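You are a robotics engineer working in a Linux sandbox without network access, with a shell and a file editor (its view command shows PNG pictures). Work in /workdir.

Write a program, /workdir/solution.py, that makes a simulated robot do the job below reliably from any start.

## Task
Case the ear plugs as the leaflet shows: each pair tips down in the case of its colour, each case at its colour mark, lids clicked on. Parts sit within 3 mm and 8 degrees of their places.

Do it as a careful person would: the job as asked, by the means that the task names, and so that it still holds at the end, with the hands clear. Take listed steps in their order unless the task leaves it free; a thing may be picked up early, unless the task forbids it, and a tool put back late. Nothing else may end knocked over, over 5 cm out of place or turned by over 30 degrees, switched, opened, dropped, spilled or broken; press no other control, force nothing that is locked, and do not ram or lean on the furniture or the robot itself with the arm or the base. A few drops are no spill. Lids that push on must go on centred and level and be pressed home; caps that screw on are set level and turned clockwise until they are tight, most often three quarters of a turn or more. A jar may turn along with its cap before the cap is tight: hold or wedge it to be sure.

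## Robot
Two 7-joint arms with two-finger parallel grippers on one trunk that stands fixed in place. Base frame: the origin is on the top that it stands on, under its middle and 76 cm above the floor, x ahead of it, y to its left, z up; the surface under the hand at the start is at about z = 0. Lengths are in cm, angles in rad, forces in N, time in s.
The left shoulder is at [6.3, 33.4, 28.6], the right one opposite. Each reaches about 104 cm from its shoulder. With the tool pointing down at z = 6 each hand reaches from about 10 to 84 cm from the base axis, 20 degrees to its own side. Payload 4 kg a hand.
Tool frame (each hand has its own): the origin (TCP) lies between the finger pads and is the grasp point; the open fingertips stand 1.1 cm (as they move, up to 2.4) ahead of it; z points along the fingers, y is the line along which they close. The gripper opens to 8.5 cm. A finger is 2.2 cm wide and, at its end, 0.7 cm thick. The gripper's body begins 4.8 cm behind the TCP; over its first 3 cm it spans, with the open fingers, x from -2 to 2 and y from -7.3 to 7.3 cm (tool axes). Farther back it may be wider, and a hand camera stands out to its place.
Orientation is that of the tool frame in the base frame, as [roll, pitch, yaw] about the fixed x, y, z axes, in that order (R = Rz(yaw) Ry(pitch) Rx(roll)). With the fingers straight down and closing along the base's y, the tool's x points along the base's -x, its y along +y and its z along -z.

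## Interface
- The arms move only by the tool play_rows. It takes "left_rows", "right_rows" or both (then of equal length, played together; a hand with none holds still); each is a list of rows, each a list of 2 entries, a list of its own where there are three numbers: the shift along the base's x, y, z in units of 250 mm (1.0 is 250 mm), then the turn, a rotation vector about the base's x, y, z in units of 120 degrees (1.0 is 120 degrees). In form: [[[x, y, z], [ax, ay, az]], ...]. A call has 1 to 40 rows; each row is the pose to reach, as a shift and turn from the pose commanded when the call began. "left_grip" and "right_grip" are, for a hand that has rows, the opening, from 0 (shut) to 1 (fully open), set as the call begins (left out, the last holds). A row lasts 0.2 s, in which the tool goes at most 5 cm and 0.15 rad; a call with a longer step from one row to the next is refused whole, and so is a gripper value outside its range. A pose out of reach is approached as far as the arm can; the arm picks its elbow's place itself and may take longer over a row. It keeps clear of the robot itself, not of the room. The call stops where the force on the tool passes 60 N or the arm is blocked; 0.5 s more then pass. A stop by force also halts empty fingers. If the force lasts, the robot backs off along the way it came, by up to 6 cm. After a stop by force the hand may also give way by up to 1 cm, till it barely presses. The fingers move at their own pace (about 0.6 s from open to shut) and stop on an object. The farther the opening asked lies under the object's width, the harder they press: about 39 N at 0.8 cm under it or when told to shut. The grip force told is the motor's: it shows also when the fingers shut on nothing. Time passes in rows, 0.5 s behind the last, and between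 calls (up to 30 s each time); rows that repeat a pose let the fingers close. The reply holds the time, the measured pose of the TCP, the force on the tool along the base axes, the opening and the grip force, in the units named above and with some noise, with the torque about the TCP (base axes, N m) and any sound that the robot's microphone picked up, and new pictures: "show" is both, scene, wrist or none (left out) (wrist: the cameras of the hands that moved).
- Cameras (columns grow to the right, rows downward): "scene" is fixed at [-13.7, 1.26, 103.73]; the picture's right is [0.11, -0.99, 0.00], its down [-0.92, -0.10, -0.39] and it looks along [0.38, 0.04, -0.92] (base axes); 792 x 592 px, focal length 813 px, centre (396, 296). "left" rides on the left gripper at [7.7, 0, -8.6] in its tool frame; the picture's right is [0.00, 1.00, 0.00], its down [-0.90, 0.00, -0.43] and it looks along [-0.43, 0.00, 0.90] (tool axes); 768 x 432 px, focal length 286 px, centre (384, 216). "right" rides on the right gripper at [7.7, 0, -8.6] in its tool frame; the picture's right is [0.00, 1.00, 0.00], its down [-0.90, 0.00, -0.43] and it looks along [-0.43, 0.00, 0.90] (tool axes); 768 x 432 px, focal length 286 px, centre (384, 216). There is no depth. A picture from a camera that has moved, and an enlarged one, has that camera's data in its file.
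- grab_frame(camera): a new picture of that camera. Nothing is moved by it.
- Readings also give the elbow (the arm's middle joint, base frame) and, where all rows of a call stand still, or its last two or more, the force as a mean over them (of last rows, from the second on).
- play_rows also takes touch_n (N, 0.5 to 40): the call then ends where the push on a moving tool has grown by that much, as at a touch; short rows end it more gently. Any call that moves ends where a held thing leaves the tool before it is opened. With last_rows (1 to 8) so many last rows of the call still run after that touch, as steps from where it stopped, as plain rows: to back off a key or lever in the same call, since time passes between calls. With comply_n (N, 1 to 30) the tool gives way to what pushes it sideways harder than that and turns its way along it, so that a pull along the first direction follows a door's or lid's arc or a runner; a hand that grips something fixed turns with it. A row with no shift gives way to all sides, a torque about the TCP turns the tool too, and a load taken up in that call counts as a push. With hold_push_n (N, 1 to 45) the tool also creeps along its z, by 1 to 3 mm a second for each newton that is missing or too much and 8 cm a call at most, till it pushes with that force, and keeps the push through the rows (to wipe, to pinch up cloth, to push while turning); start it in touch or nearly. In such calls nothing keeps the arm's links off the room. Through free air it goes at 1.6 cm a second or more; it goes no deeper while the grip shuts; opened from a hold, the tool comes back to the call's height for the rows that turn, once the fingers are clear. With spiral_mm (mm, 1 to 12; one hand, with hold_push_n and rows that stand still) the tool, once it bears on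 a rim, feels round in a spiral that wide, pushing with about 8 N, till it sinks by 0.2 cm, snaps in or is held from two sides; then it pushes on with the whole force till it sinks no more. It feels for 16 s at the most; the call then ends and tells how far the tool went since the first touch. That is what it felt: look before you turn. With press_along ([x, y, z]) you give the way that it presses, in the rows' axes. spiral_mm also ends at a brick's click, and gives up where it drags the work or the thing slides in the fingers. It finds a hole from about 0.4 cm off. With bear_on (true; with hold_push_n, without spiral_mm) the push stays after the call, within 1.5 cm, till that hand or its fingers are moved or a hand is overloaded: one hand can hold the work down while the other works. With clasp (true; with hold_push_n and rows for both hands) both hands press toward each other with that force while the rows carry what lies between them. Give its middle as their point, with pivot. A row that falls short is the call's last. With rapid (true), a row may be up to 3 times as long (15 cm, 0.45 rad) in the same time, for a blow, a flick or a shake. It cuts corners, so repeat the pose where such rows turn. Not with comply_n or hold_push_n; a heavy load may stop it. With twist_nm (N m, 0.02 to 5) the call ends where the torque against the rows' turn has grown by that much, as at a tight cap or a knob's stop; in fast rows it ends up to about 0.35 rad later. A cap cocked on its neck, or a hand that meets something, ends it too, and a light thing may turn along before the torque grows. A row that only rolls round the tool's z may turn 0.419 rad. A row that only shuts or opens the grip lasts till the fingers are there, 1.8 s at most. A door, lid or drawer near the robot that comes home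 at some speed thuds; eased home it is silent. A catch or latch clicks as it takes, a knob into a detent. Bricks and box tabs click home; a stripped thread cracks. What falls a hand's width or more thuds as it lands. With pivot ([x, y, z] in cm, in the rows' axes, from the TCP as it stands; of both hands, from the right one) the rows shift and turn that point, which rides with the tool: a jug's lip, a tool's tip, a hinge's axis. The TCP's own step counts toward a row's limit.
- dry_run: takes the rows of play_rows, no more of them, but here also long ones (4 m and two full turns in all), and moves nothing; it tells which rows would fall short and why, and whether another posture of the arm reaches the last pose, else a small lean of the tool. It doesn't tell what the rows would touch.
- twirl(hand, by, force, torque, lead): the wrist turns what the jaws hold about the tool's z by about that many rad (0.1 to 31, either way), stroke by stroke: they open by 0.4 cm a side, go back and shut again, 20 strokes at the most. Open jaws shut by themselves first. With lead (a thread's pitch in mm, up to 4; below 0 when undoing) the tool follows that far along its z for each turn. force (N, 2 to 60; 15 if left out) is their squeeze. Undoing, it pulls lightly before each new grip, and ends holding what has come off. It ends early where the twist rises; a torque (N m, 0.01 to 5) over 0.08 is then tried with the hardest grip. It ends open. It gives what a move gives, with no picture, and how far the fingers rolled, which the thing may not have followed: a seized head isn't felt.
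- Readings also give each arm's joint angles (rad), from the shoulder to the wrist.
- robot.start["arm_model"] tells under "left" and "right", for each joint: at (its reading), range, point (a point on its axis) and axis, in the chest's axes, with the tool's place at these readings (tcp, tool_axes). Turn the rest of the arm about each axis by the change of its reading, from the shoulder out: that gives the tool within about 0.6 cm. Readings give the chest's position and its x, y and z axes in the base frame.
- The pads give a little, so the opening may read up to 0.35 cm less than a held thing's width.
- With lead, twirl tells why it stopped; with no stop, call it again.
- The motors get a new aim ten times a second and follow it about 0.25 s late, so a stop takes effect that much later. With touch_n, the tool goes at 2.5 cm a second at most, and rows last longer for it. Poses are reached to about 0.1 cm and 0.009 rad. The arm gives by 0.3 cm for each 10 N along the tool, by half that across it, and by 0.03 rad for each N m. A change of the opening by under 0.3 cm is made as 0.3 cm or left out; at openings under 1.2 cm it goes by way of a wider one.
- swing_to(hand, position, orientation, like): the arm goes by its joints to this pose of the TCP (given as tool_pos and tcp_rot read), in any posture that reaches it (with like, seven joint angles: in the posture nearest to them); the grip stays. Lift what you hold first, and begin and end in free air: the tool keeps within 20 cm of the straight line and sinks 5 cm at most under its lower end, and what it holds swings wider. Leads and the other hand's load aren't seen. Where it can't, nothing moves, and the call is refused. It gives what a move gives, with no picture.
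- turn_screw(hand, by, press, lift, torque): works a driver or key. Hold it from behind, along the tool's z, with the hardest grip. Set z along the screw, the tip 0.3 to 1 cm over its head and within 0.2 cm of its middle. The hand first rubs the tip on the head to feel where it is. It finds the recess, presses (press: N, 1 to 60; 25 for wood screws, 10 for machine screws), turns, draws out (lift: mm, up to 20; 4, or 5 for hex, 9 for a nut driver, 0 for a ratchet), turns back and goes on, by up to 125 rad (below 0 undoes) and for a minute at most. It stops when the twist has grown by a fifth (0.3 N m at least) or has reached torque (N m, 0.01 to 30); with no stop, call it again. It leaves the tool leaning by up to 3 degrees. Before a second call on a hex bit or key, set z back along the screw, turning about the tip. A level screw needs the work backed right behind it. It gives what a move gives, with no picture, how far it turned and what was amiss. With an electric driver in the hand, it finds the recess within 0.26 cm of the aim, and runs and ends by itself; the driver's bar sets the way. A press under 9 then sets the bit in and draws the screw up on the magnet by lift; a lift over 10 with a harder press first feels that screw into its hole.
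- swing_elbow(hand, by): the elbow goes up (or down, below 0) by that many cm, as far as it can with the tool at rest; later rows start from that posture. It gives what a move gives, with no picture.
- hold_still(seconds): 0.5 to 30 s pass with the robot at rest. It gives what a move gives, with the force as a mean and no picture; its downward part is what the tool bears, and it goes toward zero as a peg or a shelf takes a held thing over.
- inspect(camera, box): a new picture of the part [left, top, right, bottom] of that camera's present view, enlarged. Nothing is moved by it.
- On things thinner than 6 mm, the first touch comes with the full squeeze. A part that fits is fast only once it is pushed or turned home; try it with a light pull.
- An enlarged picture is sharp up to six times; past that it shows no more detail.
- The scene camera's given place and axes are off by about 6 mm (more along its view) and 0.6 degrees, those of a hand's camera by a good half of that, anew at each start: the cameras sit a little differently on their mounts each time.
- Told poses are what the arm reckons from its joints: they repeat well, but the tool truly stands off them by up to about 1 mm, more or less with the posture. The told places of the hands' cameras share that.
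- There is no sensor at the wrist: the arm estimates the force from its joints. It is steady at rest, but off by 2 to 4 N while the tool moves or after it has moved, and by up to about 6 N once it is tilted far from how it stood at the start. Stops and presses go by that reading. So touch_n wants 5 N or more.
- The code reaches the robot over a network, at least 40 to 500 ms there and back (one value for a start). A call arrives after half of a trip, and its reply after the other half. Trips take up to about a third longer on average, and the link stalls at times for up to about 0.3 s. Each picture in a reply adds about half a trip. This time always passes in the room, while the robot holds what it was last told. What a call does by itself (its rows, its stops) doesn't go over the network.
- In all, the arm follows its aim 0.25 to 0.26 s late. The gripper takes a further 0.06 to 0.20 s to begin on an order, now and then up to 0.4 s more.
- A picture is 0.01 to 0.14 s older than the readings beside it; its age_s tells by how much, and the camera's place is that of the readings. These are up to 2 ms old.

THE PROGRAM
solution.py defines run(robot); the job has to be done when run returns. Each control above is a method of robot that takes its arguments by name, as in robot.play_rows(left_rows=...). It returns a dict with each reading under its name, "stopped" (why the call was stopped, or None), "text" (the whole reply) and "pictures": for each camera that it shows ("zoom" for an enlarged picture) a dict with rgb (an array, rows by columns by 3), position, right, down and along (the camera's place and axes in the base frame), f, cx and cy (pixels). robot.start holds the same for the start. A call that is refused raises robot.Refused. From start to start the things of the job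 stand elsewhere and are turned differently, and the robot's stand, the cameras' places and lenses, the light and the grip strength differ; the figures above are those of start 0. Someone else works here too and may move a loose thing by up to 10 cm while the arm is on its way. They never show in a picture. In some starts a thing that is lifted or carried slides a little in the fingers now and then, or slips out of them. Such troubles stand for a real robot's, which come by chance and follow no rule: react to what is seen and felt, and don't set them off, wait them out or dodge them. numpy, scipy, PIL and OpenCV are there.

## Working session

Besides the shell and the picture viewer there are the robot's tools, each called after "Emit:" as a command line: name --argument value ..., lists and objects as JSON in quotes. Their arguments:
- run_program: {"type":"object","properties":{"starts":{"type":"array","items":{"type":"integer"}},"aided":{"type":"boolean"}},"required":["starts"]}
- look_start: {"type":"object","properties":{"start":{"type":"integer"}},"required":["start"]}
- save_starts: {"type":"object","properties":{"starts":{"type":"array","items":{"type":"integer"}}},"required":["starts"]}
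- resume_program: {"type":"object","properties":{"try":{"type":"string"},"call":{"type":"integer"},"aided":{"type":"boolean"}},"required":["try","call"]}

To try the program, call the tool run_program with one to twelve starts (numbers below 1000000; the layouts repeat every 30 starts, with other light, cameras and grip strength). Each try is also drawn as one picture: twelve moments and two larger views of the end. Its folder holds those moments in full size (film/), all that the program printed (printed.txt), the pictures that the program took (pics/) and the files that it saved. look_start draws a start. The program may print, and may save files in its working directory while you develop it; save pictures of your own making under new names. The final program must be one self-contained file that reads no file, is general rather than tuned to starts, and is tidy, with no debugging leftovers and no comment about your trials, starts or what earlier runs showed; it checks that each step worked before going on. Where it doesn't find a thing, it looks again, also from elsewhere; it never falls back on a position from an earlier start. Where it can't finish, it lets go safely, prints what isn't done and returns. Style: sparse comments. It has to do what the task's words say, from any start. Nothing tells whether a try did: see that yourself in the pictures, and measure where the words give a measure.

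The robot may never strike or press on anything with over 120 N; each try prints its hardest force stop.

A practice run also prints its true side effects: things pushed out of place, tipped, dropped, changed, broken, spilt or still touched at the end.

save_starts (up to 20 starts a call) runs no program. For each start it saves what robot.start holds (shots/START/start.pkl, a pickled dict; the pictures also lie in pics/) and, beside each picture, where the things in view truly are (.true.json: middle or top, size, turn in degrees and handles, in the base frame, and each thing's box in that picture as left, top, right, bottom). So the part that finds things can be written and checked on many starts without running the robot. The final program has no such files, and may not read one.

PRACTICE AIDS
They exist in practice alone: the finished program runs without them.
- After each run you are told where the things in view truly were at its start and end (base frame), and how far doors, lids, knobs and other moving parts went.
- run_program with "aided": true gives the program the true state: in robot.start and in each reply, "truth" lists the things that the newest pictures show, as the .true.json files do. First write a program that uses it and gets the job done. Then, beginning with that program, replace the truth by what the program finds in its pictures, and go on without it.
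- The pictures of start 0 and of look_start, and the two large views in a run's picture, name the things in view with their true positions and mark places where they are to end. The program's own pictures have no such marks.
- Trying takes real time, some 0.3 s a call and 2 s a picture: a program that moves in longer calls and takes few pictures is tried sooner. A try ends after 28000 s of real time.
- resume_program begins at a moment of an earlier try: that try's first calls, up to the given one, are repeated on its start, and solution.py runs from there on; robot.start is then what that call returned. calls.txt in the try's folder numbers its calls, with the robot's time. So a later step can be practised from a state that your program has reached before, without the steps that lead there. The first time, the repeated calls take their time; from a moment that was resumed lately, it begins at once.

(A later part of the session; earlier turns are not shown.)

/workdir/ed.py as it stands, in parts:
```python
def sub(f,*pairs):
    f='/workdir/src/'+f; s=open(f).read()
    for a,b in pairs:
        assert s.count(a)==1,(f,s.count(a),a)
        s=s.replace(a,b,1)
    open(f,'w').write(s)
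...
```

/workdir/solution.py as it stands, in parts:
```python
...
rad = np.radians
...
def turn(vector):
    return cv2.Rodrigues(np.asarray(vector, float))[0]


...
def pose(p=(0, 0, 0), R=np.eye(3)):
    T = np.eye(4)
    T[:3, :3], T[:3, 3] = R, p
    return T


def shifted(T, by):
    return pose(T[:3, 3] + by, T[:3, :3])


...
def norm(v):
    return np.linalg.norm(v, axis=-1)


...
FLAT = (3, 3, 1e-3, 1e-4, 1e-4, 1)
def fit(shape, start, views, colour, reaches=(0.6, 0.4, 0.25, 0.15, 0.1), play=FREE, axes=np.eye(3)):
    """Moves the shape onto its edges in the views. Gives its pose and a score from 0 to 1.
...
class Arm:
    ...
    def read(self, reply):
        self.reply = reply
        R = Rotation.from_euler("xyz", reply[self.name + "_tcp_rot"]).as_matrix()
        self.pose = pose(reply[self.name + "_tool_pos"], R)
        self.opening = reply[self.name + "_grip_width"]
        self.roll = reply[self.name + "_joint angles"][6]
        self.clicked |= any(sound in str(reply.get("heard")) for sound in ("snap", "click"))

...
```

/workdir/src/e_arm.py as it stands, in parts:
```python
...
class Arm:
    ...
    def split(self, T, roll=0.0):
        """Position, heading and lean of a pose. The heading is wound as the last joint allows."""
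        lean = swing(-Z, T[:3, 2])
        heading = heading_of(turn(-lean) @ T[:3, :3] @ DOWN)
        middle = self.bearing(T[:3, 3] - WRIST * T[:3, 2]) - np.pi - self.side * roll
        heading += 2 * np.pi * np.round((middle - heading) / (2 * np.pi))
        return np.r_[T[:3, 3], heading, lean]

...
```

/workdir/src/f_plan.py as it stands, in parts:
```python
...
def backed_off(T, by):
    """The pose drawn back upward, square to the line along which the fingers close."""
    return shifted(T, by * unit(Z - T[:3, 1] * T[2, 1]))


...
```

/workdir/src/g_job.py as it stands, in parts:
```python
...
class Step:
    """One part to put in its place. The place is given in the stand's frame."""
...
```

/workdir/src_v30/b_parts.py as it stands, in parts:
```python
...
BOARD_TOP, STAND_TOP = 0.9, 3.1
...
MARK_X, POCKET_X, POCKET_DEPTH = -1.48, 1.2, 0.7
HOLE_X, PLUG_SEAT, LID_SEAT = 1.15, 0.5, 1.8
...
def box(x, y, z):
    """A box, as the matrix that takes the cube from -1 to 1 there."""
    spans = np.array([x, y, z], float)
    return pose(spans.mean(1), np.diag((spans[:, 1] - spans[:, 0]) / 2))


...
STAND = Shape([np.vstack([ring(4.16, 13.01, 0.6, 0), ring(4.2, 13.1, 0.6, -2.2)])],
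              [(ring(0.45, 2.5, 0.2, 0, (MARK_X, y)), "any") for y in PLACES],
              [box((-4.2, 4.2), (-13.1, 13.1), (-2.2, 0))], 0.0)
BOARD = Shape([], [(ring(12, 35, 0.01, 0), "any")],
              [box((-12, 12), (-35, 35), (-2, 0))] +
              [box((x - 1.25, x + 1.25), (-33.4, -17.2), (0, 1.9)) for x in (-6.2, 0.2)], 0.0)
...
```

```bash
cd /workdir; grep -c "pressed True" runs/035*/out.txt | tr '\n' ' '; echo; python3 sm.py 035 | grep -v "plan \|FAIL the left arm\|left the tool" | cut -c1-150 | head -70; grep -B7 "wasn't caught" runs/035_start47/out.txt | grep -v dry_run | cut -c1-170 | sed 's/  */ /g'
```

```text
runs/035_start38/out.txt:4 runs/035_start42/out.txt:4 runs/035_start47/out.txt:4 runs/035_start48/out.txt:4 runs/035_start53/out.txt:4 runs/035_start57/out.txt:4 runs/035_start61/out.txt:4 runs/035_start79/out.txt:4 runs/035_start93/out.txt:4 runs/035_start97/out.txt:4 
## 035_start38 [650 730s] cpu 82
 85 teal case: seen teal case [34.78 14.49 2.13] tilt 0 sc 0.49 | err [-5.52 -3.31 0.03] ttilt 0 dyaw 4.0
 85 teal case: FAIL the teal case isn't where it was w 4.66
 433 purple plug: held purple plug [22.87 -9.27 8.81] tilt 0 sc 0.74 | err [0.07 0.03 0.21] ttilt 1 dyaw 0.0 moved [0.01 0.01 0.35] w 0.52
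 541 red lid: home False 0.31 off [ 0.03 -0.03]
## 035_start42 [538 744s] cpu 57
 241 red plug: held red plug [17.79 13. 7.86] tilt 0 sc 0.45 | err [-0.01 -0.1 -0.34] ttilt 0 dyaw 0.0 moved [-0.01 -0. -0.27] w 0.53
 298 teal plug: sits True [-0.03 -0.19] teal plug [25.5 6.8 4.4] tilt 0 sc 0.78 | err [ 0. -0.1 0. ] ttilt 0 dyaw 0.0
 316 purple plug: held purple plug [17.79 2.92 7.76] tilt 0 sc 0.43 | err [-0.01 -0.08 -0.24] ttilt 0 dyaw 0.0 moved [ 0.01 -0. -0.36] w 0.53
 366 white plug: held white plug [17.75 -3.31 8. ] tilt 0 sc 0.62 | err [-0.05 -0.21 -0.1 ] ttilt 1 dyaw 0.0 moved [ 0.02 0. -0.15] w 0.53
 391 white plug: held white plug [17.73 -5.63 7.82] tilt 0 sc 0.62 | err [-0.07 -0.03 -0.28] ttilt 1 dyaw 0.0 moved [-0.01 -0. -0.31] w 0.53
 494 purple lid: held clear lid [17.8 1.78 8.82] tilt 0 sc 0.97 | err [ 0. -0.22 0.02] ttilt 0 dyaw -0.2 moved [-0.01 -0. 0. ] w 3.2
 523 white lid: held clear lid [17.82 -4.5 7.6 ] tilt 0 sc 0.90 | err [ 0.02 -0.2 0.1 ] ttilt 0 dyaw 0.3 moved [ 0.04 0. -1.24] w 3.2
## 035_start47 [714 1022s] cpu 100
 168 white case: FAIL the white case wasn't caught w 4.68
 512 purple plug: held purple plug [25.42 0.69 8.65] tilt 0 sc 0.25 | err [-0.08 -0.01 -0.25] ttilt 1 dyaw 0.0 moved [ 0. 0. -0.21] w 0.52
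 537 white plug: held white plug [17.67 -3.22 8.56] tilt 0 sc 0.29 | err [-0.03 -0.12 0.16] ttilt 0 dyaw 0.0 moved [-0.03 0. 0.12] w 0.52
 544 white plug: sits True [0.01 0. ] white plug [25.4 -3.19 4.41] tilt 0 sc 0.78 | err [-0.1 0.01 0.01] ttilt 0 dyaw 0.0
 562 white plug: held white plug [17.66 -5.47 8.53] tilt 0 sc 0.32 | err [-0.04 -0.07 0.23] ttilt 1 dyaw 0.0 moved [-0. -0. 0.28] w 0.52
 569 white plug: sits True [-0.04 -0.01] white plug [25.4 -5.49 4.41] tilt 0 sc 0.78 | err [-0. 0.01 0.01] ttilt 0 dyaw 0.0
## 035_start48 [611 694s] cpu 66
 589 white lid: home False 0.42 off [-0.01 0.03]
## 035_start53 [678 876s] cpu 87
 446 white plug: held white plug [22.74 -8.15 7.83] tilt 0 sc 0.62 | err [-0.06 -0.05 -0.27] ttilt 0 dyaw 0.0 moved [-0.01 -0. -0.33] w 0.47
 600 teal lid: home False 0.43 off [ 0.07 -0.05]
 605 teal lid: held clear lid [22.77 3.06 8.44] tilt 0 sc 0.94 | err [ 0.07 -0.04 0.04] ttilt 1 dyaw -0.0 moved [-0.03 0. -0.37] w 3.2
## 035_start57 [608 776s] cpu 61
 145 white case: lower short 0.73 off [-0.05 0.05] stand [24.34 -4.97]
 269 teal plug: held teal plug [17.91 -0.7 8.13] tilt 0 sc 0.58 | err [ 0.11 0.1 -0.37] ttilt 1 dyaw 0.0 moved [ 0.01 -0. -0.33] w 0.53
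 285 teal plug: seen teal plug [ 14.29 -20.76 0.6 ] tilt 80 sc 0.89 | err [ 0.29 0.04 -0. ] ttilt 85 dyaw 0.0
 433 red lid: seen clear lid [35.41 8.28 2.08] tilt 0 sc 0.51 | err [-1.49 -5.62 -0.02] ttilt 0 dyaw -4.0
 433 red lid: FAIL the clear lid isn't where it was w 4.71
 566 purple lid: lower short 0.52 off [-0. 0.01] stand [24.33 -4.97]
## 035_start61 [551 784s] cpu 65
 346 purple plug: held purple plug [17.93 -9.31 8.41] tilt 0 sc 0.76 | err [ 0.03 -0.21 0.01] ttilt 0 dyaw 0.0 moved [ 0.04 0. -0.01] w 0.47
## 035_start79 [604 816s] cpu 62
 141 purple case: held purple case [17.63 -8.16 6.54] tilt 0 sc 0.91 | err [-0.07 -0.06 -0.06] ttilt 1 dyaw 0.1 moved [-0. -0. -0.46] w 3.18
 220 red plug: seen clear lid [36.72 -9.55 3.57] tilt 31 sc 0.56 | err [-0.08 -0.25 1.47] ttilt 0 dyaw -4.1
## 035_start93 [582 685s] cpu 71
 111 purple case: seen purple case [35.09 23.79 2.13] tilt 0 sc 0.51 | err [7.19 0.89 0.03] ttilt 0 dyaw -6.9
 111 purple case: FAIL the purple case isn't where it was w 4.68
## 035_start97 [607 855s] cpu 100
 344 purple plug: held purple plug [33.38 15.89 5.05] tilt 80 sc 0.21 | err [ 0.08 -0.01 -0.05] ttilt 83 dyaw 0.0 moved [ 0. -0.01 -0.02] w 0.99
 452 white plug: sits True [0.02 0.07] white plug [ 30.41 -15.53 4.41] tilt 0 sc 0.78 | err [-0.09 -0.13 0.01] ttilt 0 dyaw 0.0
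 552 purple lid: held clear lid [22.77 -8.21 8.24] tilt 0 sc 0.73 | err [-0.03 -0.01 -0.56] ttilt 2 dyaw -0.9 moved [ 0.01 -0. -0.61] w 3.2
 588 white lid: home False 0.43 off [-0.01 -0.01]
[150 210s] lower short -0.13 off [-0.02 0.02] stand [24.26 4.87]
[150 210s] home True -0.13 off [-0.02 0.02]
[153 213s] sits True [ 0.01 -0.18] purple case [25.45 1.77 3.55] tilt 0 sc 0.91 | err [-0.05 -0.13 0.05] ttilt 0 dyaw -0.1
[153 213s] == white case
[156 213s] plan left direct cost 2.1 open 4.7 at [19.6 26.4 2.1] head -159>-270 lean 30>30
[162 222s] seen white case [19.75 26.32 2.05] tilt 0 sc 0.93 | err [ 0.05 -0.08 -0.05] ttilt 0 dyaw -0.3
[166 229s] shut 0.0 [-1.2, -0.1, 0.8]
[168 232s] FAIL the white case wasn't caught w 4.68
```

```bash
cd /workdir && for s in 38 48 53 97; do echo "# $s"; grep -v dry_run runs/035_start$s/out.txt | grep -B7 -A10 "home False" | grep -v "stopped in row\|shut\|plan\|seen" | cut -c1-150 | sed 's/  */ /g; s/ [0-9]*s\]//'; done
```

```text
# 38
[535 held clear lid [23.01 4.33 8.87] tilt 0 sc 0.96 | err [0.01 0.03 0.07] ttilt 0 dyaw -0.0 moved [0.07 0. 0.05] w 3.18
[536 stand [-0.03 -0.02] 0.97
[539 lower short 0.34 off [0. 0.] stand [29.36 -4.95]
[539 press 15 from z 7.33
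[541 home False 0.31 off [ 0.03 -0.03]
[546 held clear lid [22.89 4.3 8.85] tilt 0 sc 0.94 | err [ 0.09 -0. 0.05] ttilt 0 dyaw -0.0 moved [0.01 0. 0. ] w 3.18
[547 stand [-0.03 -0.02] 0.97
[550 lower short 0.06 off [ 0.07 -0.04] stand [29.36 -4.95]
[550 home True 0.06 off [ 0.07 -0.04]
[551 . play_rows [[0.4, -1.1, 0.1]] ['heard: snap']
[554 press 32 from z 8.91
[557 pressed True 0.04
[557 == teal lid
# 48
[583 held clear lid [ 17.76 -14.24 8.85] tilt 0 sc 0.92 | err [-0.04 0.06 0.05] ttilt 0 dyaw 0.4 moved [-0.03 -0. 0.05] w 3.2
[584 stand [-0.03 0.01] 0.85
[587 lower short 0.43 off [-0.02 0.02] stand [24.29 -4.92]
[587 press 15 from z 7.58
[589 home False 0.42 off [-0.01 0.03]
[594 held clear lid [ 17.79 -14.2 8.88] tilt 0 sc 0.90 | err [-0.01 -0. 0.08] ttilt 0 dyaw 0.4 moved [-0.01 -0. 0.01] w 3.2
[595 stand [-0.04 0.16] 0.8
[598 lower short 0.40 off [-0.01 0.04] stand [24.29 -4.92]
[598 press 15 from z 7.54
[600 home True 0.13 off [0.01 0.03]
[604 press 32 from z 8.90
# 53
[594 held clear lid [22.88 3.08 8.89] tilt 0 sc 0.95 | err [ 0.08 -0.02 -0.01] ttilt 1 dyaw -0.0 moved [0.07 0. 0.08] w 3.2
[595 stand [-0.01 -0.01] 0.96
[598 lower short 0.43 off [-0. 0.02] stand [29.29 -0.03]
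[598 press 15 from z 7.34
[600 home False 0.43 off [ 0.07 -0.05]
[605 held clear lid [22.77 3.06 8.44] tilt 0 sc 0.94 | err [ 0.07 -0.04 0.04] ttilt 1 dyaw -0.0 moved [-0.03 0. -0.37] w 3.2
[606 stand [-0.02 -0.01] 0.96
[609 lower short 0.03 off [-0.02 0.01] stand [29.29 -0.03]
[609 home True 0.03 off [-0.02 0.01]
[613 press 32 from z 8.90
[616 pressed True -0.10
[616 == purple lid
# 97
[582 held clear lid [ 22.66 -14.38 8.92] tilt 0 sc 0.83 | err [-0.04 0.02 0.12] ttilt 0 dyaw -0.1 moved [-0.02 -0. 0.11] w 3.2
[583 stand [-0.03 0.05] 0.98
[586 lower short 0.50 off [0.05 0.01] stand [29.22 -5.09]
[586 press 15 from z 7.44
[588 home False 0.43 off [-0.01 -0.01]
[593 held clear lid [ 22.66 -14.39 8.87] tilt 0 sc 0.76 | err [-0.04 0.01 0.07] ttilt 2 dyaw 0.1 moved [-0.02 -0. -0.02] w 3.2
[597 lower short 0.11 off [0.01 0.02] stand [29.22 -5.09]
[597 home True 0.11 off [0.01 0.02]
[601 press 32 from z 8.87
[604 pressed True -0.03
[607 cpu 100
```

```bash
cd /workdir && cp -r src src_v35 && awk 'length>120{print FILENAME": "FNR": "$0}' src/[a-w]_*.py; grep -n "#" src/[a-w]_*.py | grep -v -- "# ----"
```

```text
src/b_parts.py: 27:     return [pose(R=turn(Z * a)) @ box((-radius, radius), (-0.41 * radius, 0.41 * radius), z) for a in rad((0, 45, 90, 135))]
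src/d_find.py: 64:     return [fit(STAND, T, [view], "any", (0.5, 0.3, 0.2), FLAT)[0] for T, view in zip(starts, views)], score / len(views)
src/d_find.py: 268:             found = fit(thing.shape, start, [view], thing.colour, (0.6, *reaches), (0.3, 0.05, 0.5, 1e-4, 0.2, 1e-4), axes)
src/f_plan.py: 112:         for a, lean, cant, aside, depth in np.random.default_rng(0).uniform(-1, 1, (2500, 5)) * (np.pi, 0.5, 0.2, 1, 0.13):
src/g_job.py: 168:         self.steps += [Step("plug", c, c, seats[c] @ pose((x, 0, PLUG_SEAT))) for c in COLOURS for x in (HOLE_X, -HOLE_X)]
src/g_job.py: 183:             self.board = fit(BOARD, self.stand @ pose((3.2, 0, BOARD_TOP - STAND_TOP)), views, "any", (1, 0.6, 0.3), FLAT)[0]
src/g_job.py: 195:         marks = {step.colour: [self.stand @ box((MARK_X - 0.45, MARK_X + 0.45), step.place[1, 3] + np.array([-2.5, 2.5]),
src/g_job.py: 279:         return [spots[k] for k in np.argsort(np.round(np.negative(room), 1) + 0.01 * norm(spots - self.stand[:3, 3]))[:3]]
src/g_job.py: 327:                     pick, place = ([backed_off(T, by) for by in (7, 0, 7)] for T in (plan.pick, plan.goal @ plan.grasp.pose))
src/g_job.py:577:        self.arm.fence = self.stand[1, 3] - 32  # farther right, its elbow would swing out over the desk
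```

```bash
cd /workdir && cat > e1.py <<'E'
from ed import *
sub('b_parts.py',('''    return [pose(R=turn(Z * a)) @ box((-radius, radius), (-0.41 * radius, 0.41 * radius), z) for a in rad((0, 45, 90, 135))]
''','''    slab = box((-radius, radius), (-0.41 * radius, 0.41 * radius), z)
    return [pose(R=turn(Z * a)) @ slab for a in rad((0, 45, 90, 135))]
'''))
sub('d_find.py',('''    return [fit(STAND, T, [view], "any", (0.5, 0.3, 0.2), FLAT)[0] for T, view in zip(starts, views)], score / len(views)
''','''    fitted = [fit(STAND, T, [view], "any", (0.5, 0.3, 0.2), FLAT)[0] for T, view in zip(starts, views)]
    return fitted, score / len(views)
'''),('''            found = fit(thing.shape, start, [view], thing.colour, (0.6, *reaches), (0.3, 0.05, 0.5, 1e-4, 0.2, 1e-4), axes)
''','''            found = fit(thing.shape, start, [view], thing.colour, (0.6, *reaches),
                        (0.3, 0.05, 0.5, 1e-4, 0.2, 1e-4), axes)
'''))
sub('f_plan.py',('''        for a, lean, cant, aside, depth in np.random.default_rng(0).uniform(-1, 1, (2500, 5)) * (np.pi, 0.5, 0.2, 1, 0.13):
''','''        samples = np.random.default_rng(0).uniform(-1, 1, (2500, 5)) * (np.pi, 0.5, 0.2, 1, 0.13)
        for a, lean, cant, aside, depth in samples:
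'''))
sub('g_job.py',('''        self.steps += [Step("plug", c, c, seats[c] @ pose((x, 0, PLUG_SEAT))) for c in COLOURS for x in (HOLE_X, -HOLE_X)]
''','''        self.steps += [Step("plug", c, c, seats[c] @ pose((x, 0, PLUG_SEAT)))
                       for c in COLOURS for x in (HOLE_X, -HOLE_X)]
'''),('''            self.board = fit(BOARD, self.stand @ pose((3.2, 0, BOARD_TOP - STAND_TOP)), views, "any", (1, 0.6, 0.3), FLAT)[0]
''','''            under_stand = self.stand @ pose((3.2, 0, BOARD_TOP - STAND_TOP))
            self.board = fit(BOARD, under_stand, views, "any", (1, 0.6, 0.3), FLAT)[0]
'''),('''        marks = {step.colour: [self.stand @ box((MARK_X - 0.45, MARK_X + 0.45), step.place[1, 3] + np.array([-2.5, 2.5]),
                                               (-0.01, 0.01))] for step in self.steps[:4]}
''','''        mark = box((MARK_X - 0.45, MARK_X + 0.45), (-2.5, 2.5), (-0.01, 0.01))
        marks = {step.colour: [self.stand @ shifted(mark, Y * step.place[1, 3])] for step in self.steps[:4]}
'''),('''        return [spots[k] for k in np.argsort(np.round(np.negative(room), 1) + 0.01 * norm(spots - self.stand[:3, 3]))[:3]]
''','''        costs = 0.01 * norm(spots - self.stand[:3, 3]) - np.round(room, 1)
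        return [spots[k] for k in np.argsort(costs)[:3]]
'''),('''                    pick, place = ([backed_off(T, by) for by in (7, 0, 7)] for T in (plan.pick, plan.goal @ plan.grasp.pose))
''','''                    pick, place = ([backed_off(T, by) for by in (7, 0, 7)]
                                   for T in (plan.pick, plan.goal @ plan.grasp.pose))
'''),('''  # farther right, its elbow would swing out over the desk''','''  # keeps the forearm off what stands to the right'''))
E
python3 e1.py && ./mk.sh final && awk 'length>120' solution.py | wc -l; grep -n "truth\|pickle\|open(" solution.py; python3 - <<'E'
import ast,re
s=open('/workdir/solution.py').read(); t=ast.parse(s)
names=[n.name for n in ast.walk(t) if isinstance(n,(ast.FunctionDef,ast.ClassDef))]+[x.id for n in t.body if isinstance(n,ast.Assign) for x in ast.walk(n.targets[0]) if isinstance(x,ast.Name)]
print('unused:',[n for n in names if len(re.findall(r'\b'+n+r'\b',s))<2])
E
rm -rf runs/*/pics
```

```text
1575 solution.py
0
unused: ['run']
```

Emit:
run_program --starts '[120,122,125,126,129,130,131,133,135,140]'

```text
start 120: the program ran to its end; ended at 714 s after 546 calls; force stops 0; side effects: none; picture: runs/036_start120/film.png
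truly, at the start (base frame, cm): sample case middle [19.0, 29.6, 1.8], turned -142.0 degrees; sample ear plug middle [26.3, -27.4, 2.6], turned -90.0 degrees; sample ear plug middle [32.7, -19.0, 2.6], turned -90.0 degrees; sample case middle [30.8, 19.5, 2.1], turned 38.0 degrees; sample ear plug middle [22.7, -20.3, 2.4], turned -78.0 degrees; sample ear plug middle [36.2, -31.6, 2.4], turned 18.0 degrees; sample case middle [34.5, 26.9, 2.1], turned -121.0 degrees; sample ear plug middle [19.3, -29.1, 1.5], turned 32.0 degrees; sample ear plug middle [29.3, -25.9, 2.4], turned -53.0 degrees; sample case middle [21.5, 18.4, 2.1], turned 134.0 degrees; sample ear plug middle [21.5, -25.0, 2.4], turned -26.0 degrees; sample ear plug middle [32.7, -27.4, 2.6], turned -90.0 degrees; sample case lid middle [40.3, 13.2, 2.1], turned -86.0 degrees; sample case lid middle [39.3, 6.5, 2.1], turned 19.0 degrees; sample case lid middle [40.3, -4.4, 2.1], turned -87.0 degrees; sample case lid middle [44.4, -15.8, 2.1], turned -146.0 degrees
truly, at the end (base frame, cm): sample case middle [30.5, 9.3, 3.5], turned -90.0 degrees; sample ear plug middle [30.4, 10.4, 4.4], turned -86.0 degrees; sample case middle [30.5, 3.1, 3.5], turned 90.0 degrees; sample ear plug middle [30.5, 1.9, 4.4], turned 132.0 degrees; sample case middle [30.5, -3.1, 3.5], turned -90.0 degrees; sample ear plug middle [30.5, -4.2, 4.4], turned 34.0 degrees; sample ear plug middle [30.5, -1.9, 4.4], turned 40.0 degrees; sample case middle [30.5, -9.3, 3.5], turned 90.0 degrees; sample ear plug middle [30.5, -8.2, 4.4], turned -25.0 degrees; sample ear plug middle [30.5, -10.5, 4.4], turned -90.0 degrees; sample case lid middle [30.5, -3.1, 5.3], turned -90.0 degrees; sample case lid middle [30.5, -9.3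, 5.4], turned 90.0 degrees; sample case lid middle [30.5, 3.1, 5.3], turned -90.0 degrees; sample case lid middle [30.5, 9.3, 5.4], turned -90.0 degrees; mobile phone middle [25.3, -65.5, 32.4], turned -112.0 degrees; table tripod middle [30.1, -57.8, 18.2], turned -90.0 degrees
All done.

start 122: the program ran to its end; ended at 746 s after 552 calls; force stops 0; side effects: none; picture: runs/036_start122/film.png
truly, at the start (base frame, cm): sample case middle [21.3, 26.6, 2.1], turned -178.0 degrees; sample ear plug middle [21.1, -29.8, 2.4], turned -19.0 degrees; sample ear plug middle [32.7, -19.0, 2.6], turned -90.0 degrees; sample case middle [36.6, 20.6, 2.1], turned 118.0 degrees; sample ear plug middle [22.0, -19.0, 2.4], turned 150.0 degrees; sample ear plug middle [32.7, -31.6, 2.6], turned -90.0 degrees; sample case middle [36.3, 31.6, 2.1], turned 89.0 degrees; sample ear plug middle [19.7, -35.3, 1.5], turned 166.0 degrees; sample ear plug middle [36.3, -23.7, 2.4], turned 6.0 degrees; sample case middle [20.9, 17.0, 2.1], turned -52.0 degrees; sample ear plug middle [23.7, -21.9, 2.4], turned -157.0 degrees; sample ear plug middle [36.1, -26.4, 2.4], turned 107.0 degrees; sample case lid middle [38.2, 11.5, 2.1], turned -174.0 degrees; sample case lid middle [41.5, 4.3, 2.1], turned -175.0 degrees; sample case lid middle [43.2, -1.8, 2.1], turned -90.0 degrees; sample case lid middle [39.5, -16.0, 2.1], turned -136.0 degrees
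truly, at the end (base frame, cm): sample case middle [30.5, 9.3, 3.5], turned -90.0 degrees; sample ear plug middle [30.5, 10.4, 4.4], turned -11.0 degrees; sample ear plug middle [30.5, 8.2, 4.4], turned -79.0 degrees; sample case middle [30.6, 3.0, 3.5], turned 90.0 degrees; sample ear plug middle [30.6, 4.2, 4.4], turned 159.0 degrees; sample ear plug middle [30.6, 1.9, 4.4], turned -82.0 degrees; sample case middle [30.6, -3.2, 3.5], turned 90.0 degrees; sample ear plug middle [30.6, -4.3, 4.4], turned 169.0 degrees; sample ear plug middle [30.6, -2.0, 4.4], turned 14.0 degrees; sample case middle [30.5, -9.3, 3.5], turned -90.0 degrees; sample ear plug middle [30.5, -10.4, 4.4], turned -72.0 degrees; sample ear plug middle [30.5, -8.1, 4.4], turned -166.0 degrees; sample case lid middle [30.6, 3.0, 5.3], turned -90.0 degrees; sample case lid middle [30.5, -9.3, 5.3], turned -90.0 degrees; sample case lid middle [30.6, -3.2, 5.3], turned -90.0 degrees; sample case lid middle [30.5, 9.3, 5.3], turned -90.0 degrees
All done.

start 125: the program ran to its end; ended at 813 s after 583 calls; force stops 0; side effects: none; picture: runs/036_start125/film.png
truly, at the start (base frame, cm): sample case middle [19.7, 34.5, 1.9], turned -2.0 degrees; sample ear plug middle [23.4, -25.5, 2.4], turned -146.0 degrees; sample ear plug middle [36.4, -19.8, 2.4], turned -24.0 degrees; sample case middle [34.7, 19.5, 2.1], turned -98.0 degrees; sample ear plug middle [23.0, -17.2, 2.4], turned -6.0 degrees; sample ear plug middle [38.1, -29.3, 2.4], turned -163.0 degrees; sample case middle [32.3, 32.9, 2.1], turned 68.0 degrees; sample ear plug middle [21.4, -33.1, 2.4], turned 151.0 degrees; sample ear plug middle [32.7, -23.2, 2.6], turned -90.0 degrees; sample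 case middle [23.4, 17.2, 2.1], turned 18.0 degrees; sample ear plug middle [19.4, -22.1, 1.5], turned -130.0 degrees; sample ear plug middle [30.1, -27.7, 2.4], turned -120.0 degrees; sample case lid middle [40.5, 15.1, 2.1], turned -109.0 degrees; sample case lid middle [40.3, 4.4, 2.1], turned -96.0 degrees; sample case lid middle [40.3, -4.4, 2.1], turned -87.0 degrees; sample case lid middle [40.3, -13.2, 2.1], turned -92.0 degrees
truly, at the end (base frame, cm): sample case middle [30.5, 9.3, 3.5], turned -90.0 degrees; sample ear plug middle [30.5, 8.2, 4.4], turned -63.0 degrees; sample ear plug middle [30.5, 10.5, 4.4], turned -19.0 degrees; sample case middle [30.5, 3.1, 3.5], turned -90.0 degrees; sample ear plug middle [30.5, 4.2, 4.4], turned 77.0 degrees; sample ear plug middle [30.5, 1.9, 4.4], turned -41.0 degrees; sample case middle [30.5, -3.1, 3.5], turned 90.0 degrees; sample ear plug middle [30.5, -2.0, 4.4], turned 160.0 degrees; sample ear plug middle [30.5, -4.2, 4.4], turned -85.0 degrees; sample case middle [30.6, -9.3, 3.5], turned 90.0 degrees; sample ear plug middle [30.6, -8.1, 4.4], turned -134.0 degrees; sample ear plug middle [30.5, -10.4, 4.4], turned -25.0 degrees; sample case lid middle [30.6, -9.3, 5.3], turned -90.0 degrees; sample case lid middle [30.5, 9.3, 5.3], turned -90.0 degrees; sample case lid middle [30.5, 3.0, 5.4], turned -90.0 degrees; sample case lid middle [30.5, -3.1, 5.3], turned -90.0 degrees
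teal lid: the clear lid isn't where it was
All done.

start 126: the program ran to its end; ended at 592 s after 553 calls; force stops 0; side effects: none; picture: runs/036_start126/film.png
truly, at the start (base frame, cm): sample case middle [24.3, 28.5, 2.1], turned -114.0 degrees; sample ear plug middle [24.7, -24.8, 2.4], turned 128.0 degrees; sample ear plug middle [27.7, -19.0, 2.6], turned -90.0 degrees; sample case middle [33.1, 21.6, 2.1], turned 13.0 degrees; sample ear plug middle [31.3, -34.8, 2.4], turned -154.0 degrees; sample case middle [30.1, 28.8, 2.1], turned -94.0 degrees; sample ear plug middle [14.4, -31.2, 1.5], turned -149.0 degrees; sample ear plug middle [33.5, -23.1, 2.4], turned 60.0 degrees; sample case middle [14.5, 15.1, 1.8], turned 151.0 degrees; sample ear plug middle [30.7, -27.3, 2.4], turned -180.0 degrees; sample case lid middle [35.3, 13.2, 2.1], turned -86.0 degrees; sample case lid middle [35.3, 4.4, 2.1], turned -96.0 degrees; sample case lid middle [35.3, -4.4, 2.1], turned -87.0 degrees; sample case lid middle [35.3, -13.2, 2.1], turned -92.0 degrees; sampler leaflet middle [51.0, 13.5, 13.3], turned -90.0 degrees; sample stand middle [24.3, 0.0, 2.0], turned -90.0 degrees
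truly, at the end (base frame, cm): sample case middle [25.5, 9.2, 3.5], turned -90.0 degrees; sample case middle [25.5, 3.0, 3.5], turned 90.0 degrees; sample case middle [25.5, -3.1, 3.5], turned -90.0 degrees; sample ear plug middle [25.4, -4.3, 4.4], turned 104.0 degrees; sample ear plug middle [25.5, -2.0, 4.4], turned 67.0 degrees; sample case middle [25.5, -9.3, 3.5], turned 90.0 degrees; sample ear plug middle [25.5, -8.2, 4.4], turned -85.0 degrees; sample ear plug middle [25.5, -10.5, 4.4], turned -74.0 degrees; sample case lid middle [25.5, -3.2, 5.4], turned -90.0 degrees; sample case lid middle [25.5, 3.0, 5.3], turned -90.0 degrees; sample case lid middle [25.5, 9.2, 5.3], turned -90.0 degrees; sample case lid middle [25.5, -9.3, 5.4], turned -90.0 degrees; camera head middle [25.3, -59.6, 38.6], turned to -0.0 degrees (shut -45.0, open 45.0); mobile phone middle [20.3, -65.5, 32.4], turned -112.0 degrees; camera swivel arm middle [25.6, -58.5, 38.3], turned to -0.0 degrees (shut -90.0, open 90.0); pocket camera middle [25.0, -60.1, 33.4], turned -112.0 degrees
truly, parts that move: camera head turns from -45 (shut) to 45 (open) degrees: -0 at the start, -0 to -0 on the way, -0 at the end; right mouse button slides from 0 (shut) to 1 (open) mm: -0 at the start, -0 to -0 on the way, -0 at the end; camera swivel arm turns from -90 (shut) to 90 (open) degrees: -0 at the start, -0 to -0 on the way, -0 at the end
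All done.

start 129: the program ran to its end; ended at 647 s after 580 calls; force stops 0; side effects: none; picture: runs/036_start129/film.png
truly, at the start (base frame, cm): sample case middle [19.3, 25.7, 2.1], turned -81.0 degrees; sample ear plug middle [24.4, -32.4, 2.4], turned -165.0 degrees; sample ear plug middle [29.6, -24.8, 2.4], turned 66.0 degrees; sample case middle [28.2, 12.4, 2.1], turned -76.0 degrees; sample ear plug middle [21.3, -24.0, 2.6], turned -90.0 degrees; sample ear plug middle [30.8, -39.9, 2.4], turned -49.0 degrees; sample case middle [33.8, 29.5, 2.1], turned 71.0 degrees; sample ear plug middle [17.3, -34.3, 2.4], turned -40.0 degrees; sample ear plug middle [27.7, -28.2, 2.6], turned -90.0 degrees; sample case middle [19.1, 14.9, 2.1], turned -147.0 degrees; sample ear plug middle [18.9, -29.5, 2.4], turned -115.0 degrees; sample ear plug middle [30.3, -31.6, 2.4], turned 58.0 degrees; sample case lid middle [35.3, 8.2, 2.1], turned -86.0 degrees; sample case lid middle [35.3, -0.6, 2.1], turned -96.0 degrees; sample case lid middle [35.3, -9.4, 2.1], turned -87.0 degrees; sample case lid middle [37.3, -17.7, 2.1], turned 91.0 degrees
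truly, at the end (base frame, cm): sample case middle [25.5, 4.2, 3.5], turned -90.0 degrees; sample ear plug middle [25.5, 5.4, 4.4], turned -73.0 degrees; sample ear plug middle [25.5, 3.1, 4.4], turned 71.0 degrees; sample case middle [25.6, -2.0, 3.5], turned -90.0 degrees; sample ear plug middle [25.5, -3.1, 4.4], turned -96.0 degrees; sample ear plug middle [25.5, -0.8, 4.4], turned -76.0 degrees; sample case middle [25.5, -8.1, 3.5], turned 90.0 degrees; sample ear plug middle [25.5, -7.0, 4.4], turned -122.0 degrees; sample ear plug middle [25.5, -9.3, 4.4], turned -103.0 degrees; sample case middle [25.5, -14.3, 3.5], turned -90.0 degrees; sample ear plug middle [25.5, -15.5, 4.4], turned -119.0 degrees; sample ear plug middle [25.5, -13.2, 4.4], turned -33.0 degrees; sample case lid middle [25.5, -8.1, 5.4], turned -90.0 degrees; sample case lid middle [25.6, -2.0, 5.3], turned -90.0 degrees; sample case lid middle [25.5, 4.2, 5.3], turned -90.0 degrees; sample case lid middle [25.5, -14.3, 5.3], turned 90.0 degrees
teal lid: the clear lid isn't where it was
All done.

start 130: the program ran to its end; ended at 610 s after 548 calls; force stops 0; side effects: none; picture: runs/036_start130/film.png
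truly, at the start (base frame, cm): sample case middle [26.6, 27.5, 2.1], turned 85.0 degrees; sample ear plug middle [23.2, -34.3, 2.4], turned -95.0 degrees; sample ear plug middle [30.3, -23.3, 2.4], turned -91.0 degrees; sample case middle [34.3, 17.4, 2.1], turned 64.0 degrees; sample ear plug middle [26.3, -21.2, 2.4], turned -21.0 degrees; sample ear plug middle [28.9, -39.8, 2.4], turned 59.0 degrees; sample case middle [34.6, 25.6, 2.1], turned -180.0 degrees; sample ear plug middle [21.2, -39.5, 2.4], turned -148.0 degrees; sample ear plug middle [36.6, -29.5, 2.4], turned 51.0 degrees; sample case middle [20.7, 22.9, 2.1], turned -112.0 degrees; sample ear plug middle [19.6, -25.4, 1.5], turned 148.0 degrees; sample ear plug middle [32.7, -32.4, 2.6], turned -90.0 degrees; sample case lid middle [40.3, 8.2, 2.1], turned -86.0 degrees; sample case lid middle [41.7, -0.6, 2.1], turned -156.0 degrees; sample case lid middle [40.3, -9.4, 2.1], turned -87.0 degrees; sample case lid middle [38.5, -18.1, 2.1], turned 143.0 degrees
truly, at the end (base frame, cm): sample case middle [30.6, 4.2, 3.5], turned 90.0 degrees; sample ear plug middle [30.6, 5.4, 4.4], turned -11.0 degrees; sample ear plug middle [30.6, 3.1, 4.4], turned -2.0 degrees; sample case middle [30.6, -1.9, 3.5], turned 90.0 degrees; sample ear plug middle [30.5, -3.1, 4.4], turned -16.0 degrees; sample ear plug middle [30.5, -0.8, 4.4], turned 24.0 degrees; sample case middle [30.5, -8.1, 3.5], turned 90.0 degrees; sample ear plug middle [30.4, -9.2, 4.4], turned -149.0 degrees; sample ear plug middle [30.5, -7.0, 4.4], turned 50.0 degrees; sample case middle [30.5, -14.4, 3.5], turned -90.0 degrees; sample ear plug middle [30.5, -13.2, 4.4], turned 152.0 degrees; sample ear plug middle [30.5,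 -15.5, 4.4], turned -86.0 degrees; sample case lid middle [30.6, 4.2, 5.3], turned -90.0 degrees; sample case lid middle [30.5, -8.1, 5.3], turned -90.0 degrees; sample case lid middle [30.6, -1.9, 5.3], turned -90.0 degrees; sample case lid middle [30.5, -14.4, 5.3], turned 90.0 degrees
All done.

start 131: the program ran to its end; ended at 583 s after 548 calls; force stops 0; side effects: none; picture: runs/036_start131/film.png
truly, at the start (base frame, cm): sample case middle [29.0, 36.4, 2.1], turned 141.0 degrees; sample ear plug middle [21.3, -22.3, 2.4], turned -70.0 degrees; sample ear plug middle [32.7, -14.0, 2.6], turned -90.0 degrees; sample case middle [34.7, 24.5, 2.1], turned -98.0 degrees; sample ear plug middle [21.8, -15.4, 2.4], turned -15.0 degrees; sample ear plug middle [29.5, -29.3, 2.4], turned 73.0 degrees; sample case middle [35.1, 33.8, 2.1], turned -94.0 degrees; sample ear plug middle [26.6, -31.5, 1.5], turned 157.0 degrees; sample ear plug middle [36.0, -17.9, 2.4], turned -104.0 degrees; sample case middle [26.5, 26.8, 2.1], turned -63.0 degrees; sample ear plug middle [23.5, -18.9, 2.4], turned -93.0 degrees; sample ear plug middle [32.7, -22.4, 2.6], turned -90.0 degrees; sample case lid middle [40.3, 18.2, 2.1], turned -86.0 degrees; sample case lid middle [37.6, 11.3, 2.1], turned 175.0 degrees; sample case lid middle [38.7, -1.5, 2.1], turned 37.0 degrees; sample case lid middle [37.8, -10.9, 2.1], turned 74.0 degrees
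truly, at the end (base frame, cm): sample case middle [30.5, 14.3, 3.5], turned 90.0 degrees; sample ear plug middle [30.5, 15.5, 4.4], turned -61.0 degrees; sample ear plug middle [30.6, 13.2, 4.4], turned -98.0 degrees; sample case middle [30.5, 8.1, 3.5], turned -90.0 degrees; sample ear plug middle [30.4, 9.3, 4.4], turned -16.0 degrees; sample ear plug middle [30.5, 6.9, 4.4], turned -14.0 degrees; sample case middle [30.5, 1.9, 3.5], turned -90.0 degrees; sample ear plug middle [30.6, 3.1, 4.4], turned 180.0 degrees; sample ear plug middle [30.6, 0.8, 4.4], turned 164.0 degrees; sample case middle [30.5, -4.3, 3.5], turned -90.0 degrees; sample ear plug middle [30.5, -3.2, 4.4], turned -172.0 degrees; sample ear plug middle [30.5, -5.4, 4.4], turned -105.0 degrees; sample case lid middle [30.5, -4.3, 5.3], turned -90.0 degrees; sample case lid middle [30.5, 8.1, 5.4], turned 90.0 degrees; sample case lid middle [30.5, 14.4, 5.4], turned 90.0 degrees; sample case lid middle [30.5, 1.9, 5.3], turned 90.0 degrees
All done.

start 133: the program ran to its end; ended at 676 s after 617 calls; force stops 0; side effects: none; picture: runs/036_start133/film.png
truly, at the start (base frame, cm): sample case middle [16.4, 25.9, 2.1], turned 101.0 degrees; sample ear plug middle [16.9, -31.7, 2.4], turned 74.0 degrees; sample ear plug middle [30.4, -21.9, 2.4], turned -133.0 degrees; sample case middle [32.5, 16.7, 2.1], turned 59.0 degrees; sample ear plug middle [23.9, -21.5, 2.4], turned 58.0 degrees; sample ear plug middle [32.0, -38.1, 2.4], turned 131.0 degrees; sample case middle [28.4, 27.6, 2.1], turned -125.0 degrees; sample ear plug middle [18.3, -36.5, 2.4], turned 176.0 degrees; sample ear plug middle [29.7, -28.0, 2.4], turned -42.0 degrees; sample case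 middle [18.2, 12.1, 2.1], turned -11.0 degrees; sample ear plug middle [17.0, -26.3, 2.4], turned -107.0 degrees; sample ear plug middle [32.7, -29.9, 2.4], turned -32.0 degrees; sample case lid middle [35.3, 8.2, 2.1], turned -86.0 degrees; sample case lid middle [35.3, -0.6, 2.1], turned -96.0 degrees; sample case lid middle [35.3, -9.4, 2.1], turned -87.0 degrees; sample case lid middle [35.3, -18.2, 2.1], turned -92.0 degrees
truly, at the end (base frame, cm): sample case middle [25.5, 4.3, 3.5], turned 90.0 degrees; sample ear plug middle [25.5, 5.5, 4.4], turned 129.0 degrees; sample ear plug middle [25.5, 3.2, 4.4], turned 126.0 degrees; sample case middle [25.5, -1.9, 3.5], turned 90.0 degrees; sample ear plug middle [25.5, -0.7, 4.4], turned 118.0 degrees; sample ear plug middle [25.5, -3.0, 4.4], turned 112.0 degrees; sample case middle [25.5, -8.1, 3.5], turned -90.0 degrees; sample ear plug middle [25.5, -6.9, 4.4], turned 80.0 degrees; sample ear plug middle [25.5, -9.2, 4.4], turned -72.0 degrees; sample case middle [25.5, -14.3, 3.5], turned -90.0 degrees; sample ear plug middle [25.5, -13.1, 4.4], turned -105.0 degrees; sample ear plug middle [25.5, -15.4, 4.4], turned -34.0 degrees; sample case lid middle [25.5, 4.3, 5.3], turned -90.0 degrees; sample case lid middle [25.5, -1.9, 5.3], turned -90.0 degrees; sample case lid middle [25.5, -8.1, 5.3], turned -90.0 degrees; sample case lid middle [25.5, -14.3, 5.3], turned -90.0 degrees
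teal lid: the clear lid isn't where it was
All done.

start 135: the program ran to its end; ended at 598 s after 542 calls; force stops 0; side effects: none; picture: runs/036_start135/film.png
truly, at the start (base frame, cm): sample case middle [18.2, 26.2, 2.1], turned -4.0 degrees; sample ear plug middle [19.3, -32.3, 2.4], turned 165.0 degrees; sample ear plug middle [31.4, -25.0, 1.5], turned 110.0 degrees; sample case middle [26.1, 14.4, 2.1], turned -15.0 degrees; sample ear plug middle [22.0, -21.4, 2.4], turned -173.0 degrees; sample ear plug middle [28.5, -40.9, 1.5], turned -165.0 degrees; sample case middle [26.6, 27.3, 2.1], turned 84.0 degrees; sample ear plug middle [23.3, -37.0, 2.4], turned 165.0 degrees; sample ear plug middle [32.4, -29.5, 2.4], turned -99.0 degrees; sample case middle [13.9, 16.1, 1.7], turned 66.0 degrees; sample ear plug middle [17.4, -28.9, 2.4], turned 80.0 degrees; sample ear plug middle [31.3, -33.9, 2.4], turned -165.0 degrees; sample case lid middle [35.3, 8.2, 2.1], turned -86.0 degrees; sample case lid middle [35.3, -0.6, 2.1], turned -96.0 degrees; sample case lid middle [35.3, -9.4, 2.1], turned -87.0 degrees; sample case lid middle [35.3, -18.2, 2.1], turned -92.0 degrees
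truly, at the end (base frame, cm): sample case middle [25.5, 4.3, 3.5], turned 90.0 degrees; sample ear plug middle [25.4, 5.4, 4.4], turned 171.0 degrees; sample ear plug middle [25.4, 3.2, 4.4], turned -132.0 degrees; sample case middle [25.5, -1.9, 3.5], turned -90.0 degrees; sample ear plug middle [25.5, -3.0, 4.4], turned -169.0 degrees; sample ear plug middle [25.5, -0.7, 4.4], turned -167.0 degrees; sample case middle [25.5, -8.1, 3.5], turned 90.0 degrees; sample ear plug middle [25.5, -9.3, 4.4], turned -146.0 degrees; sample ear plug middle [25.5, -6.9, 4.4], turned -99.0 degrees; sample case middle [25.5, -14.3, 3.5], turned -90.0 degrees; sample ear plug middle [25.5, -13.2, 4.4], turned 78.0 degrees; sample ear plug middle [25.5, -15.5, 4.4], turned -166.0 degrees; sample case lid middle [25.5, -14.3, 5.3], turned -90.0 degrees; sample case lid middle [25.5, -1.9, 5.3], turned -90.0 degrees; sample case lid middle [25.5, 4.3, 5.3], turned -90.0 degrees; sample case lid middle [25.5, -8.1, 5.3], turned -90.0 degrees
All done.

start 140: the program ran to its end; ended at 790 s after 584 calls; force stops 0; side effects: none; picture: runs/036_start140/film.png
truly, at the start (base frame, cm): sample ear plug middle [16.5, -33.3, 2.4], turned -9.0 degrees; sample ear plug middle [27.7, -24.0, 2.6], turned -90.0 degrees; sample case middle [28.0, 12.5, 2.1], turned -146.0 degrees; sample ear plug middle [17.4, -20.9, 2.4], turned 160.0 degrees; sample ear plug middle [26.6, -40.7, 1.5], turned -134.0 degrees; sample case middle [32.4, 25.2, 2.1], turned 150.0 degrees; sample ear plug middle [18.9, -39.7, 2.4], turned 46.0 degrees; sample ear plug middle [27.7, -28.2, 2.6], turned -90.0 degrees; sample case middle [14.6, 17.1, 1.7], turned -90.0 degrees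; sample ear plug middle [21.3, -28.2, 2.6], turned -90.0 degrees; sample ear plug middle [30.7, -32.0, 2.4], turned 9.0 degrees; sample case lid middle [35.3, 8.2, 2.1], turned -86.0 degrees; sample case lid middle [35.3, -0.6, 2.1], turned -96.0 degrees; sample case lid middle [37.1, -10.8, 2.1], turned 8.0 degrees; sample case lid middle [35.3, -18.2, 2.1], turned -92.0 degrees; sampler leaflet middle [51.0, 8.5, 13.3], turned -90.0 degrees
truly, at the end (base frame, cm): sample case middle [25.4, 4.3, 3.5], turned 90.0 degrees; sample ear plug middle [25.4, 5.4, 4.4], turned 47.0 degrees; sample ear plug middle [25.4, 3.1, 4.4], turned -77.0 degrees; sample case middle [25.5, -1.9, 3.5], turned -90.0 degrees; sample ear plug middle [25.5, -0.7, 4.4], turned 150.0 degrees; sample ear plug middle [25.5, -3.0, 4.4], turned -133.0 degrees; sample case middle [25.5, -8.1, 3.5], turned 90.0 degrees; sample ear plug middle [25.5, -7.0, 4.4], turned 46.0 degrees; sample ear plug middle [25.5, -9.3, 4.4], turned -102.0 degrees; sample case middle [25.5, -14.4, 3.5], turned 90.0 degrees; sample ear plug middle [25.5, -15.5, 4.4], turned -100.0 degrees; sample ear plug middle [25.5, -13.2, 4.4], turned -76.0 degrees; sample case lid middle [25.4, 4.3, 5.3], turned -90.0 degrees; sample case lid middle [25.5, -1.9, 5.4], turned -90.0 degrees; sample case lid middle [25.5, -14.4, 5.3], turned 90.0 degrees; sample case lid middle [25.5, -8.1, 5.3], turned -90.0 degrees
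truly, parts that move: right mouse button slides from 0 (shut) to 1 (open) mm: -0 at the start, -0 to -0 on the way, -0 at the end
All done.
```

```bash
cd /workdir && cp solution.py final_v36.py && ls runs/036_start126 runs/036_start126/film | head -40
```

```text
runs/036_start126:
calls.txt
film
film.png
pics
printed.txt
solution.py

runs/036_start126/film:
00_0s.png
01_24s.png
02_57s.png
03_78s.png
04_113s.png
05_141s.png
06_198s.png
07_247s.png
08_344s.png
09_428s.png
10_559s.png
11_592s.png
```

View /workdir/runs/036_start126/film.png

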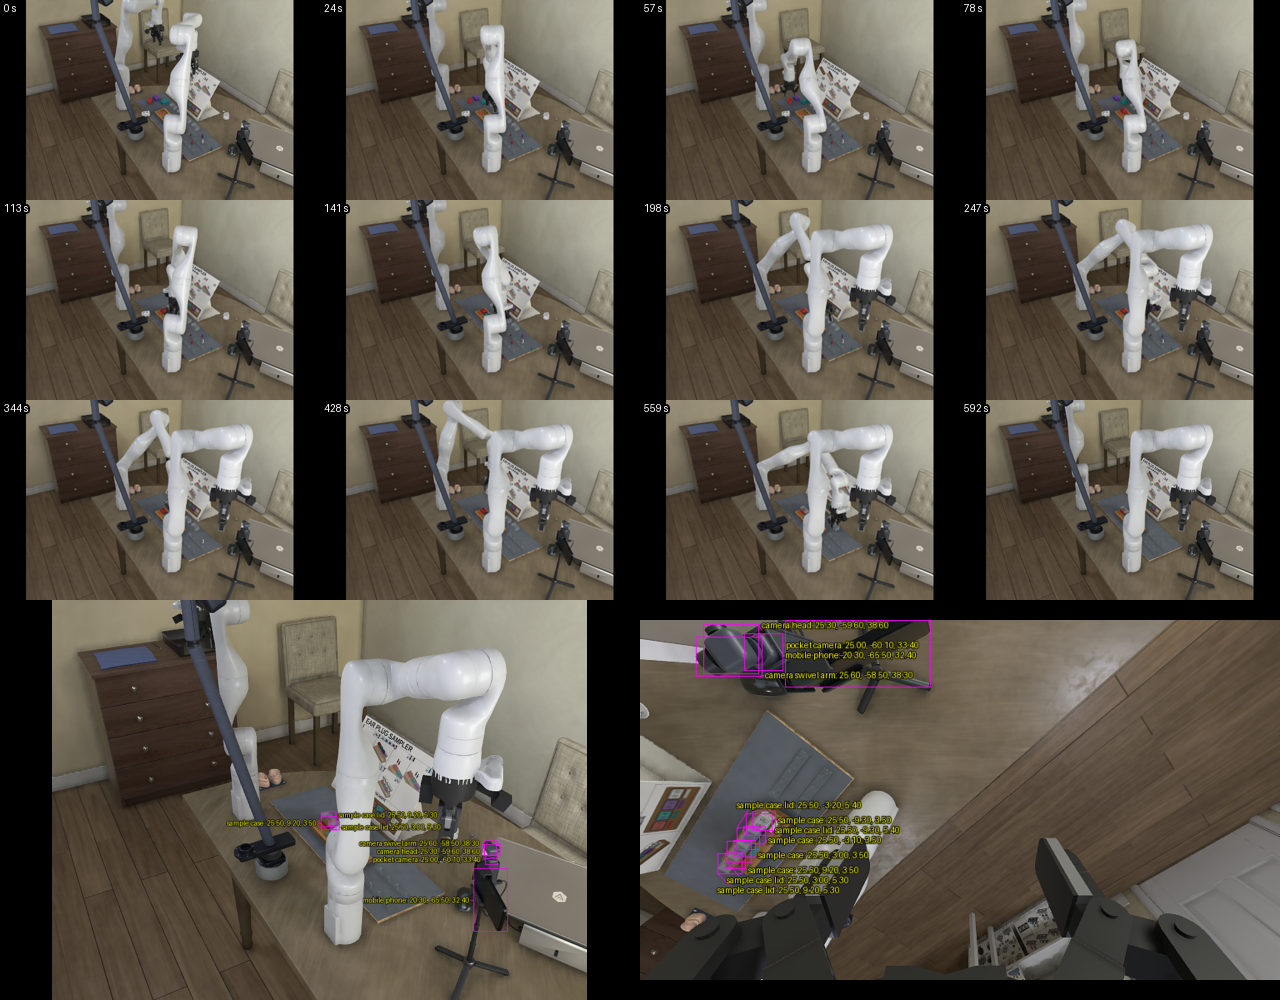

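```bash
cd /workdir && ls runs/036_start126/pics | tail -6; cat runs/036_start126/pics/$(ls runs/036_start126/pics | grep json | tail -1) | head -c 600; cat > fin.py <<'E'
import sys,glob,json,cv2,numpy as np
rows=[]
for d in sorted(glob.glob(f'runs/{sys.argv[1]}_start*')):
    fs=sorted(f for f in glob.glob(d+'/pics/*.png') if 'zoom' not in f and 'scene' not in f)
    im=cv2.imread(fs[-1]); cv2.putText(im,d.split('start')[1],(8,36),0,1.2,(0,255,255),2); rows.append(cv2.resize(im,(512,288),interpolation=cv2.INTER_AREA))
while len(rows)%3: rows.append(0*rows[0])
cv2.imwrite('v/a.png',np.vstack([np.hstack(rows[i:i+3]) for i in range(0,len(rows),3)]))
E
python3 fin.py 036
```

```text
577_zoom.json
577_zoom.png
587_zoom.json
587_zoom.png
588_left.json
588_left.png
{"position": [17.97, -16.96, 19.12], "right": [-1.0, -0.0004, -0.0019], "down": [-0.0012, 0.9003, 0.4352], "along": [0.0016, 0.4352, -0.9003], "f": 285.5, "cx": 384.0, "cy": 216.0, "age_s": 0.073}
```

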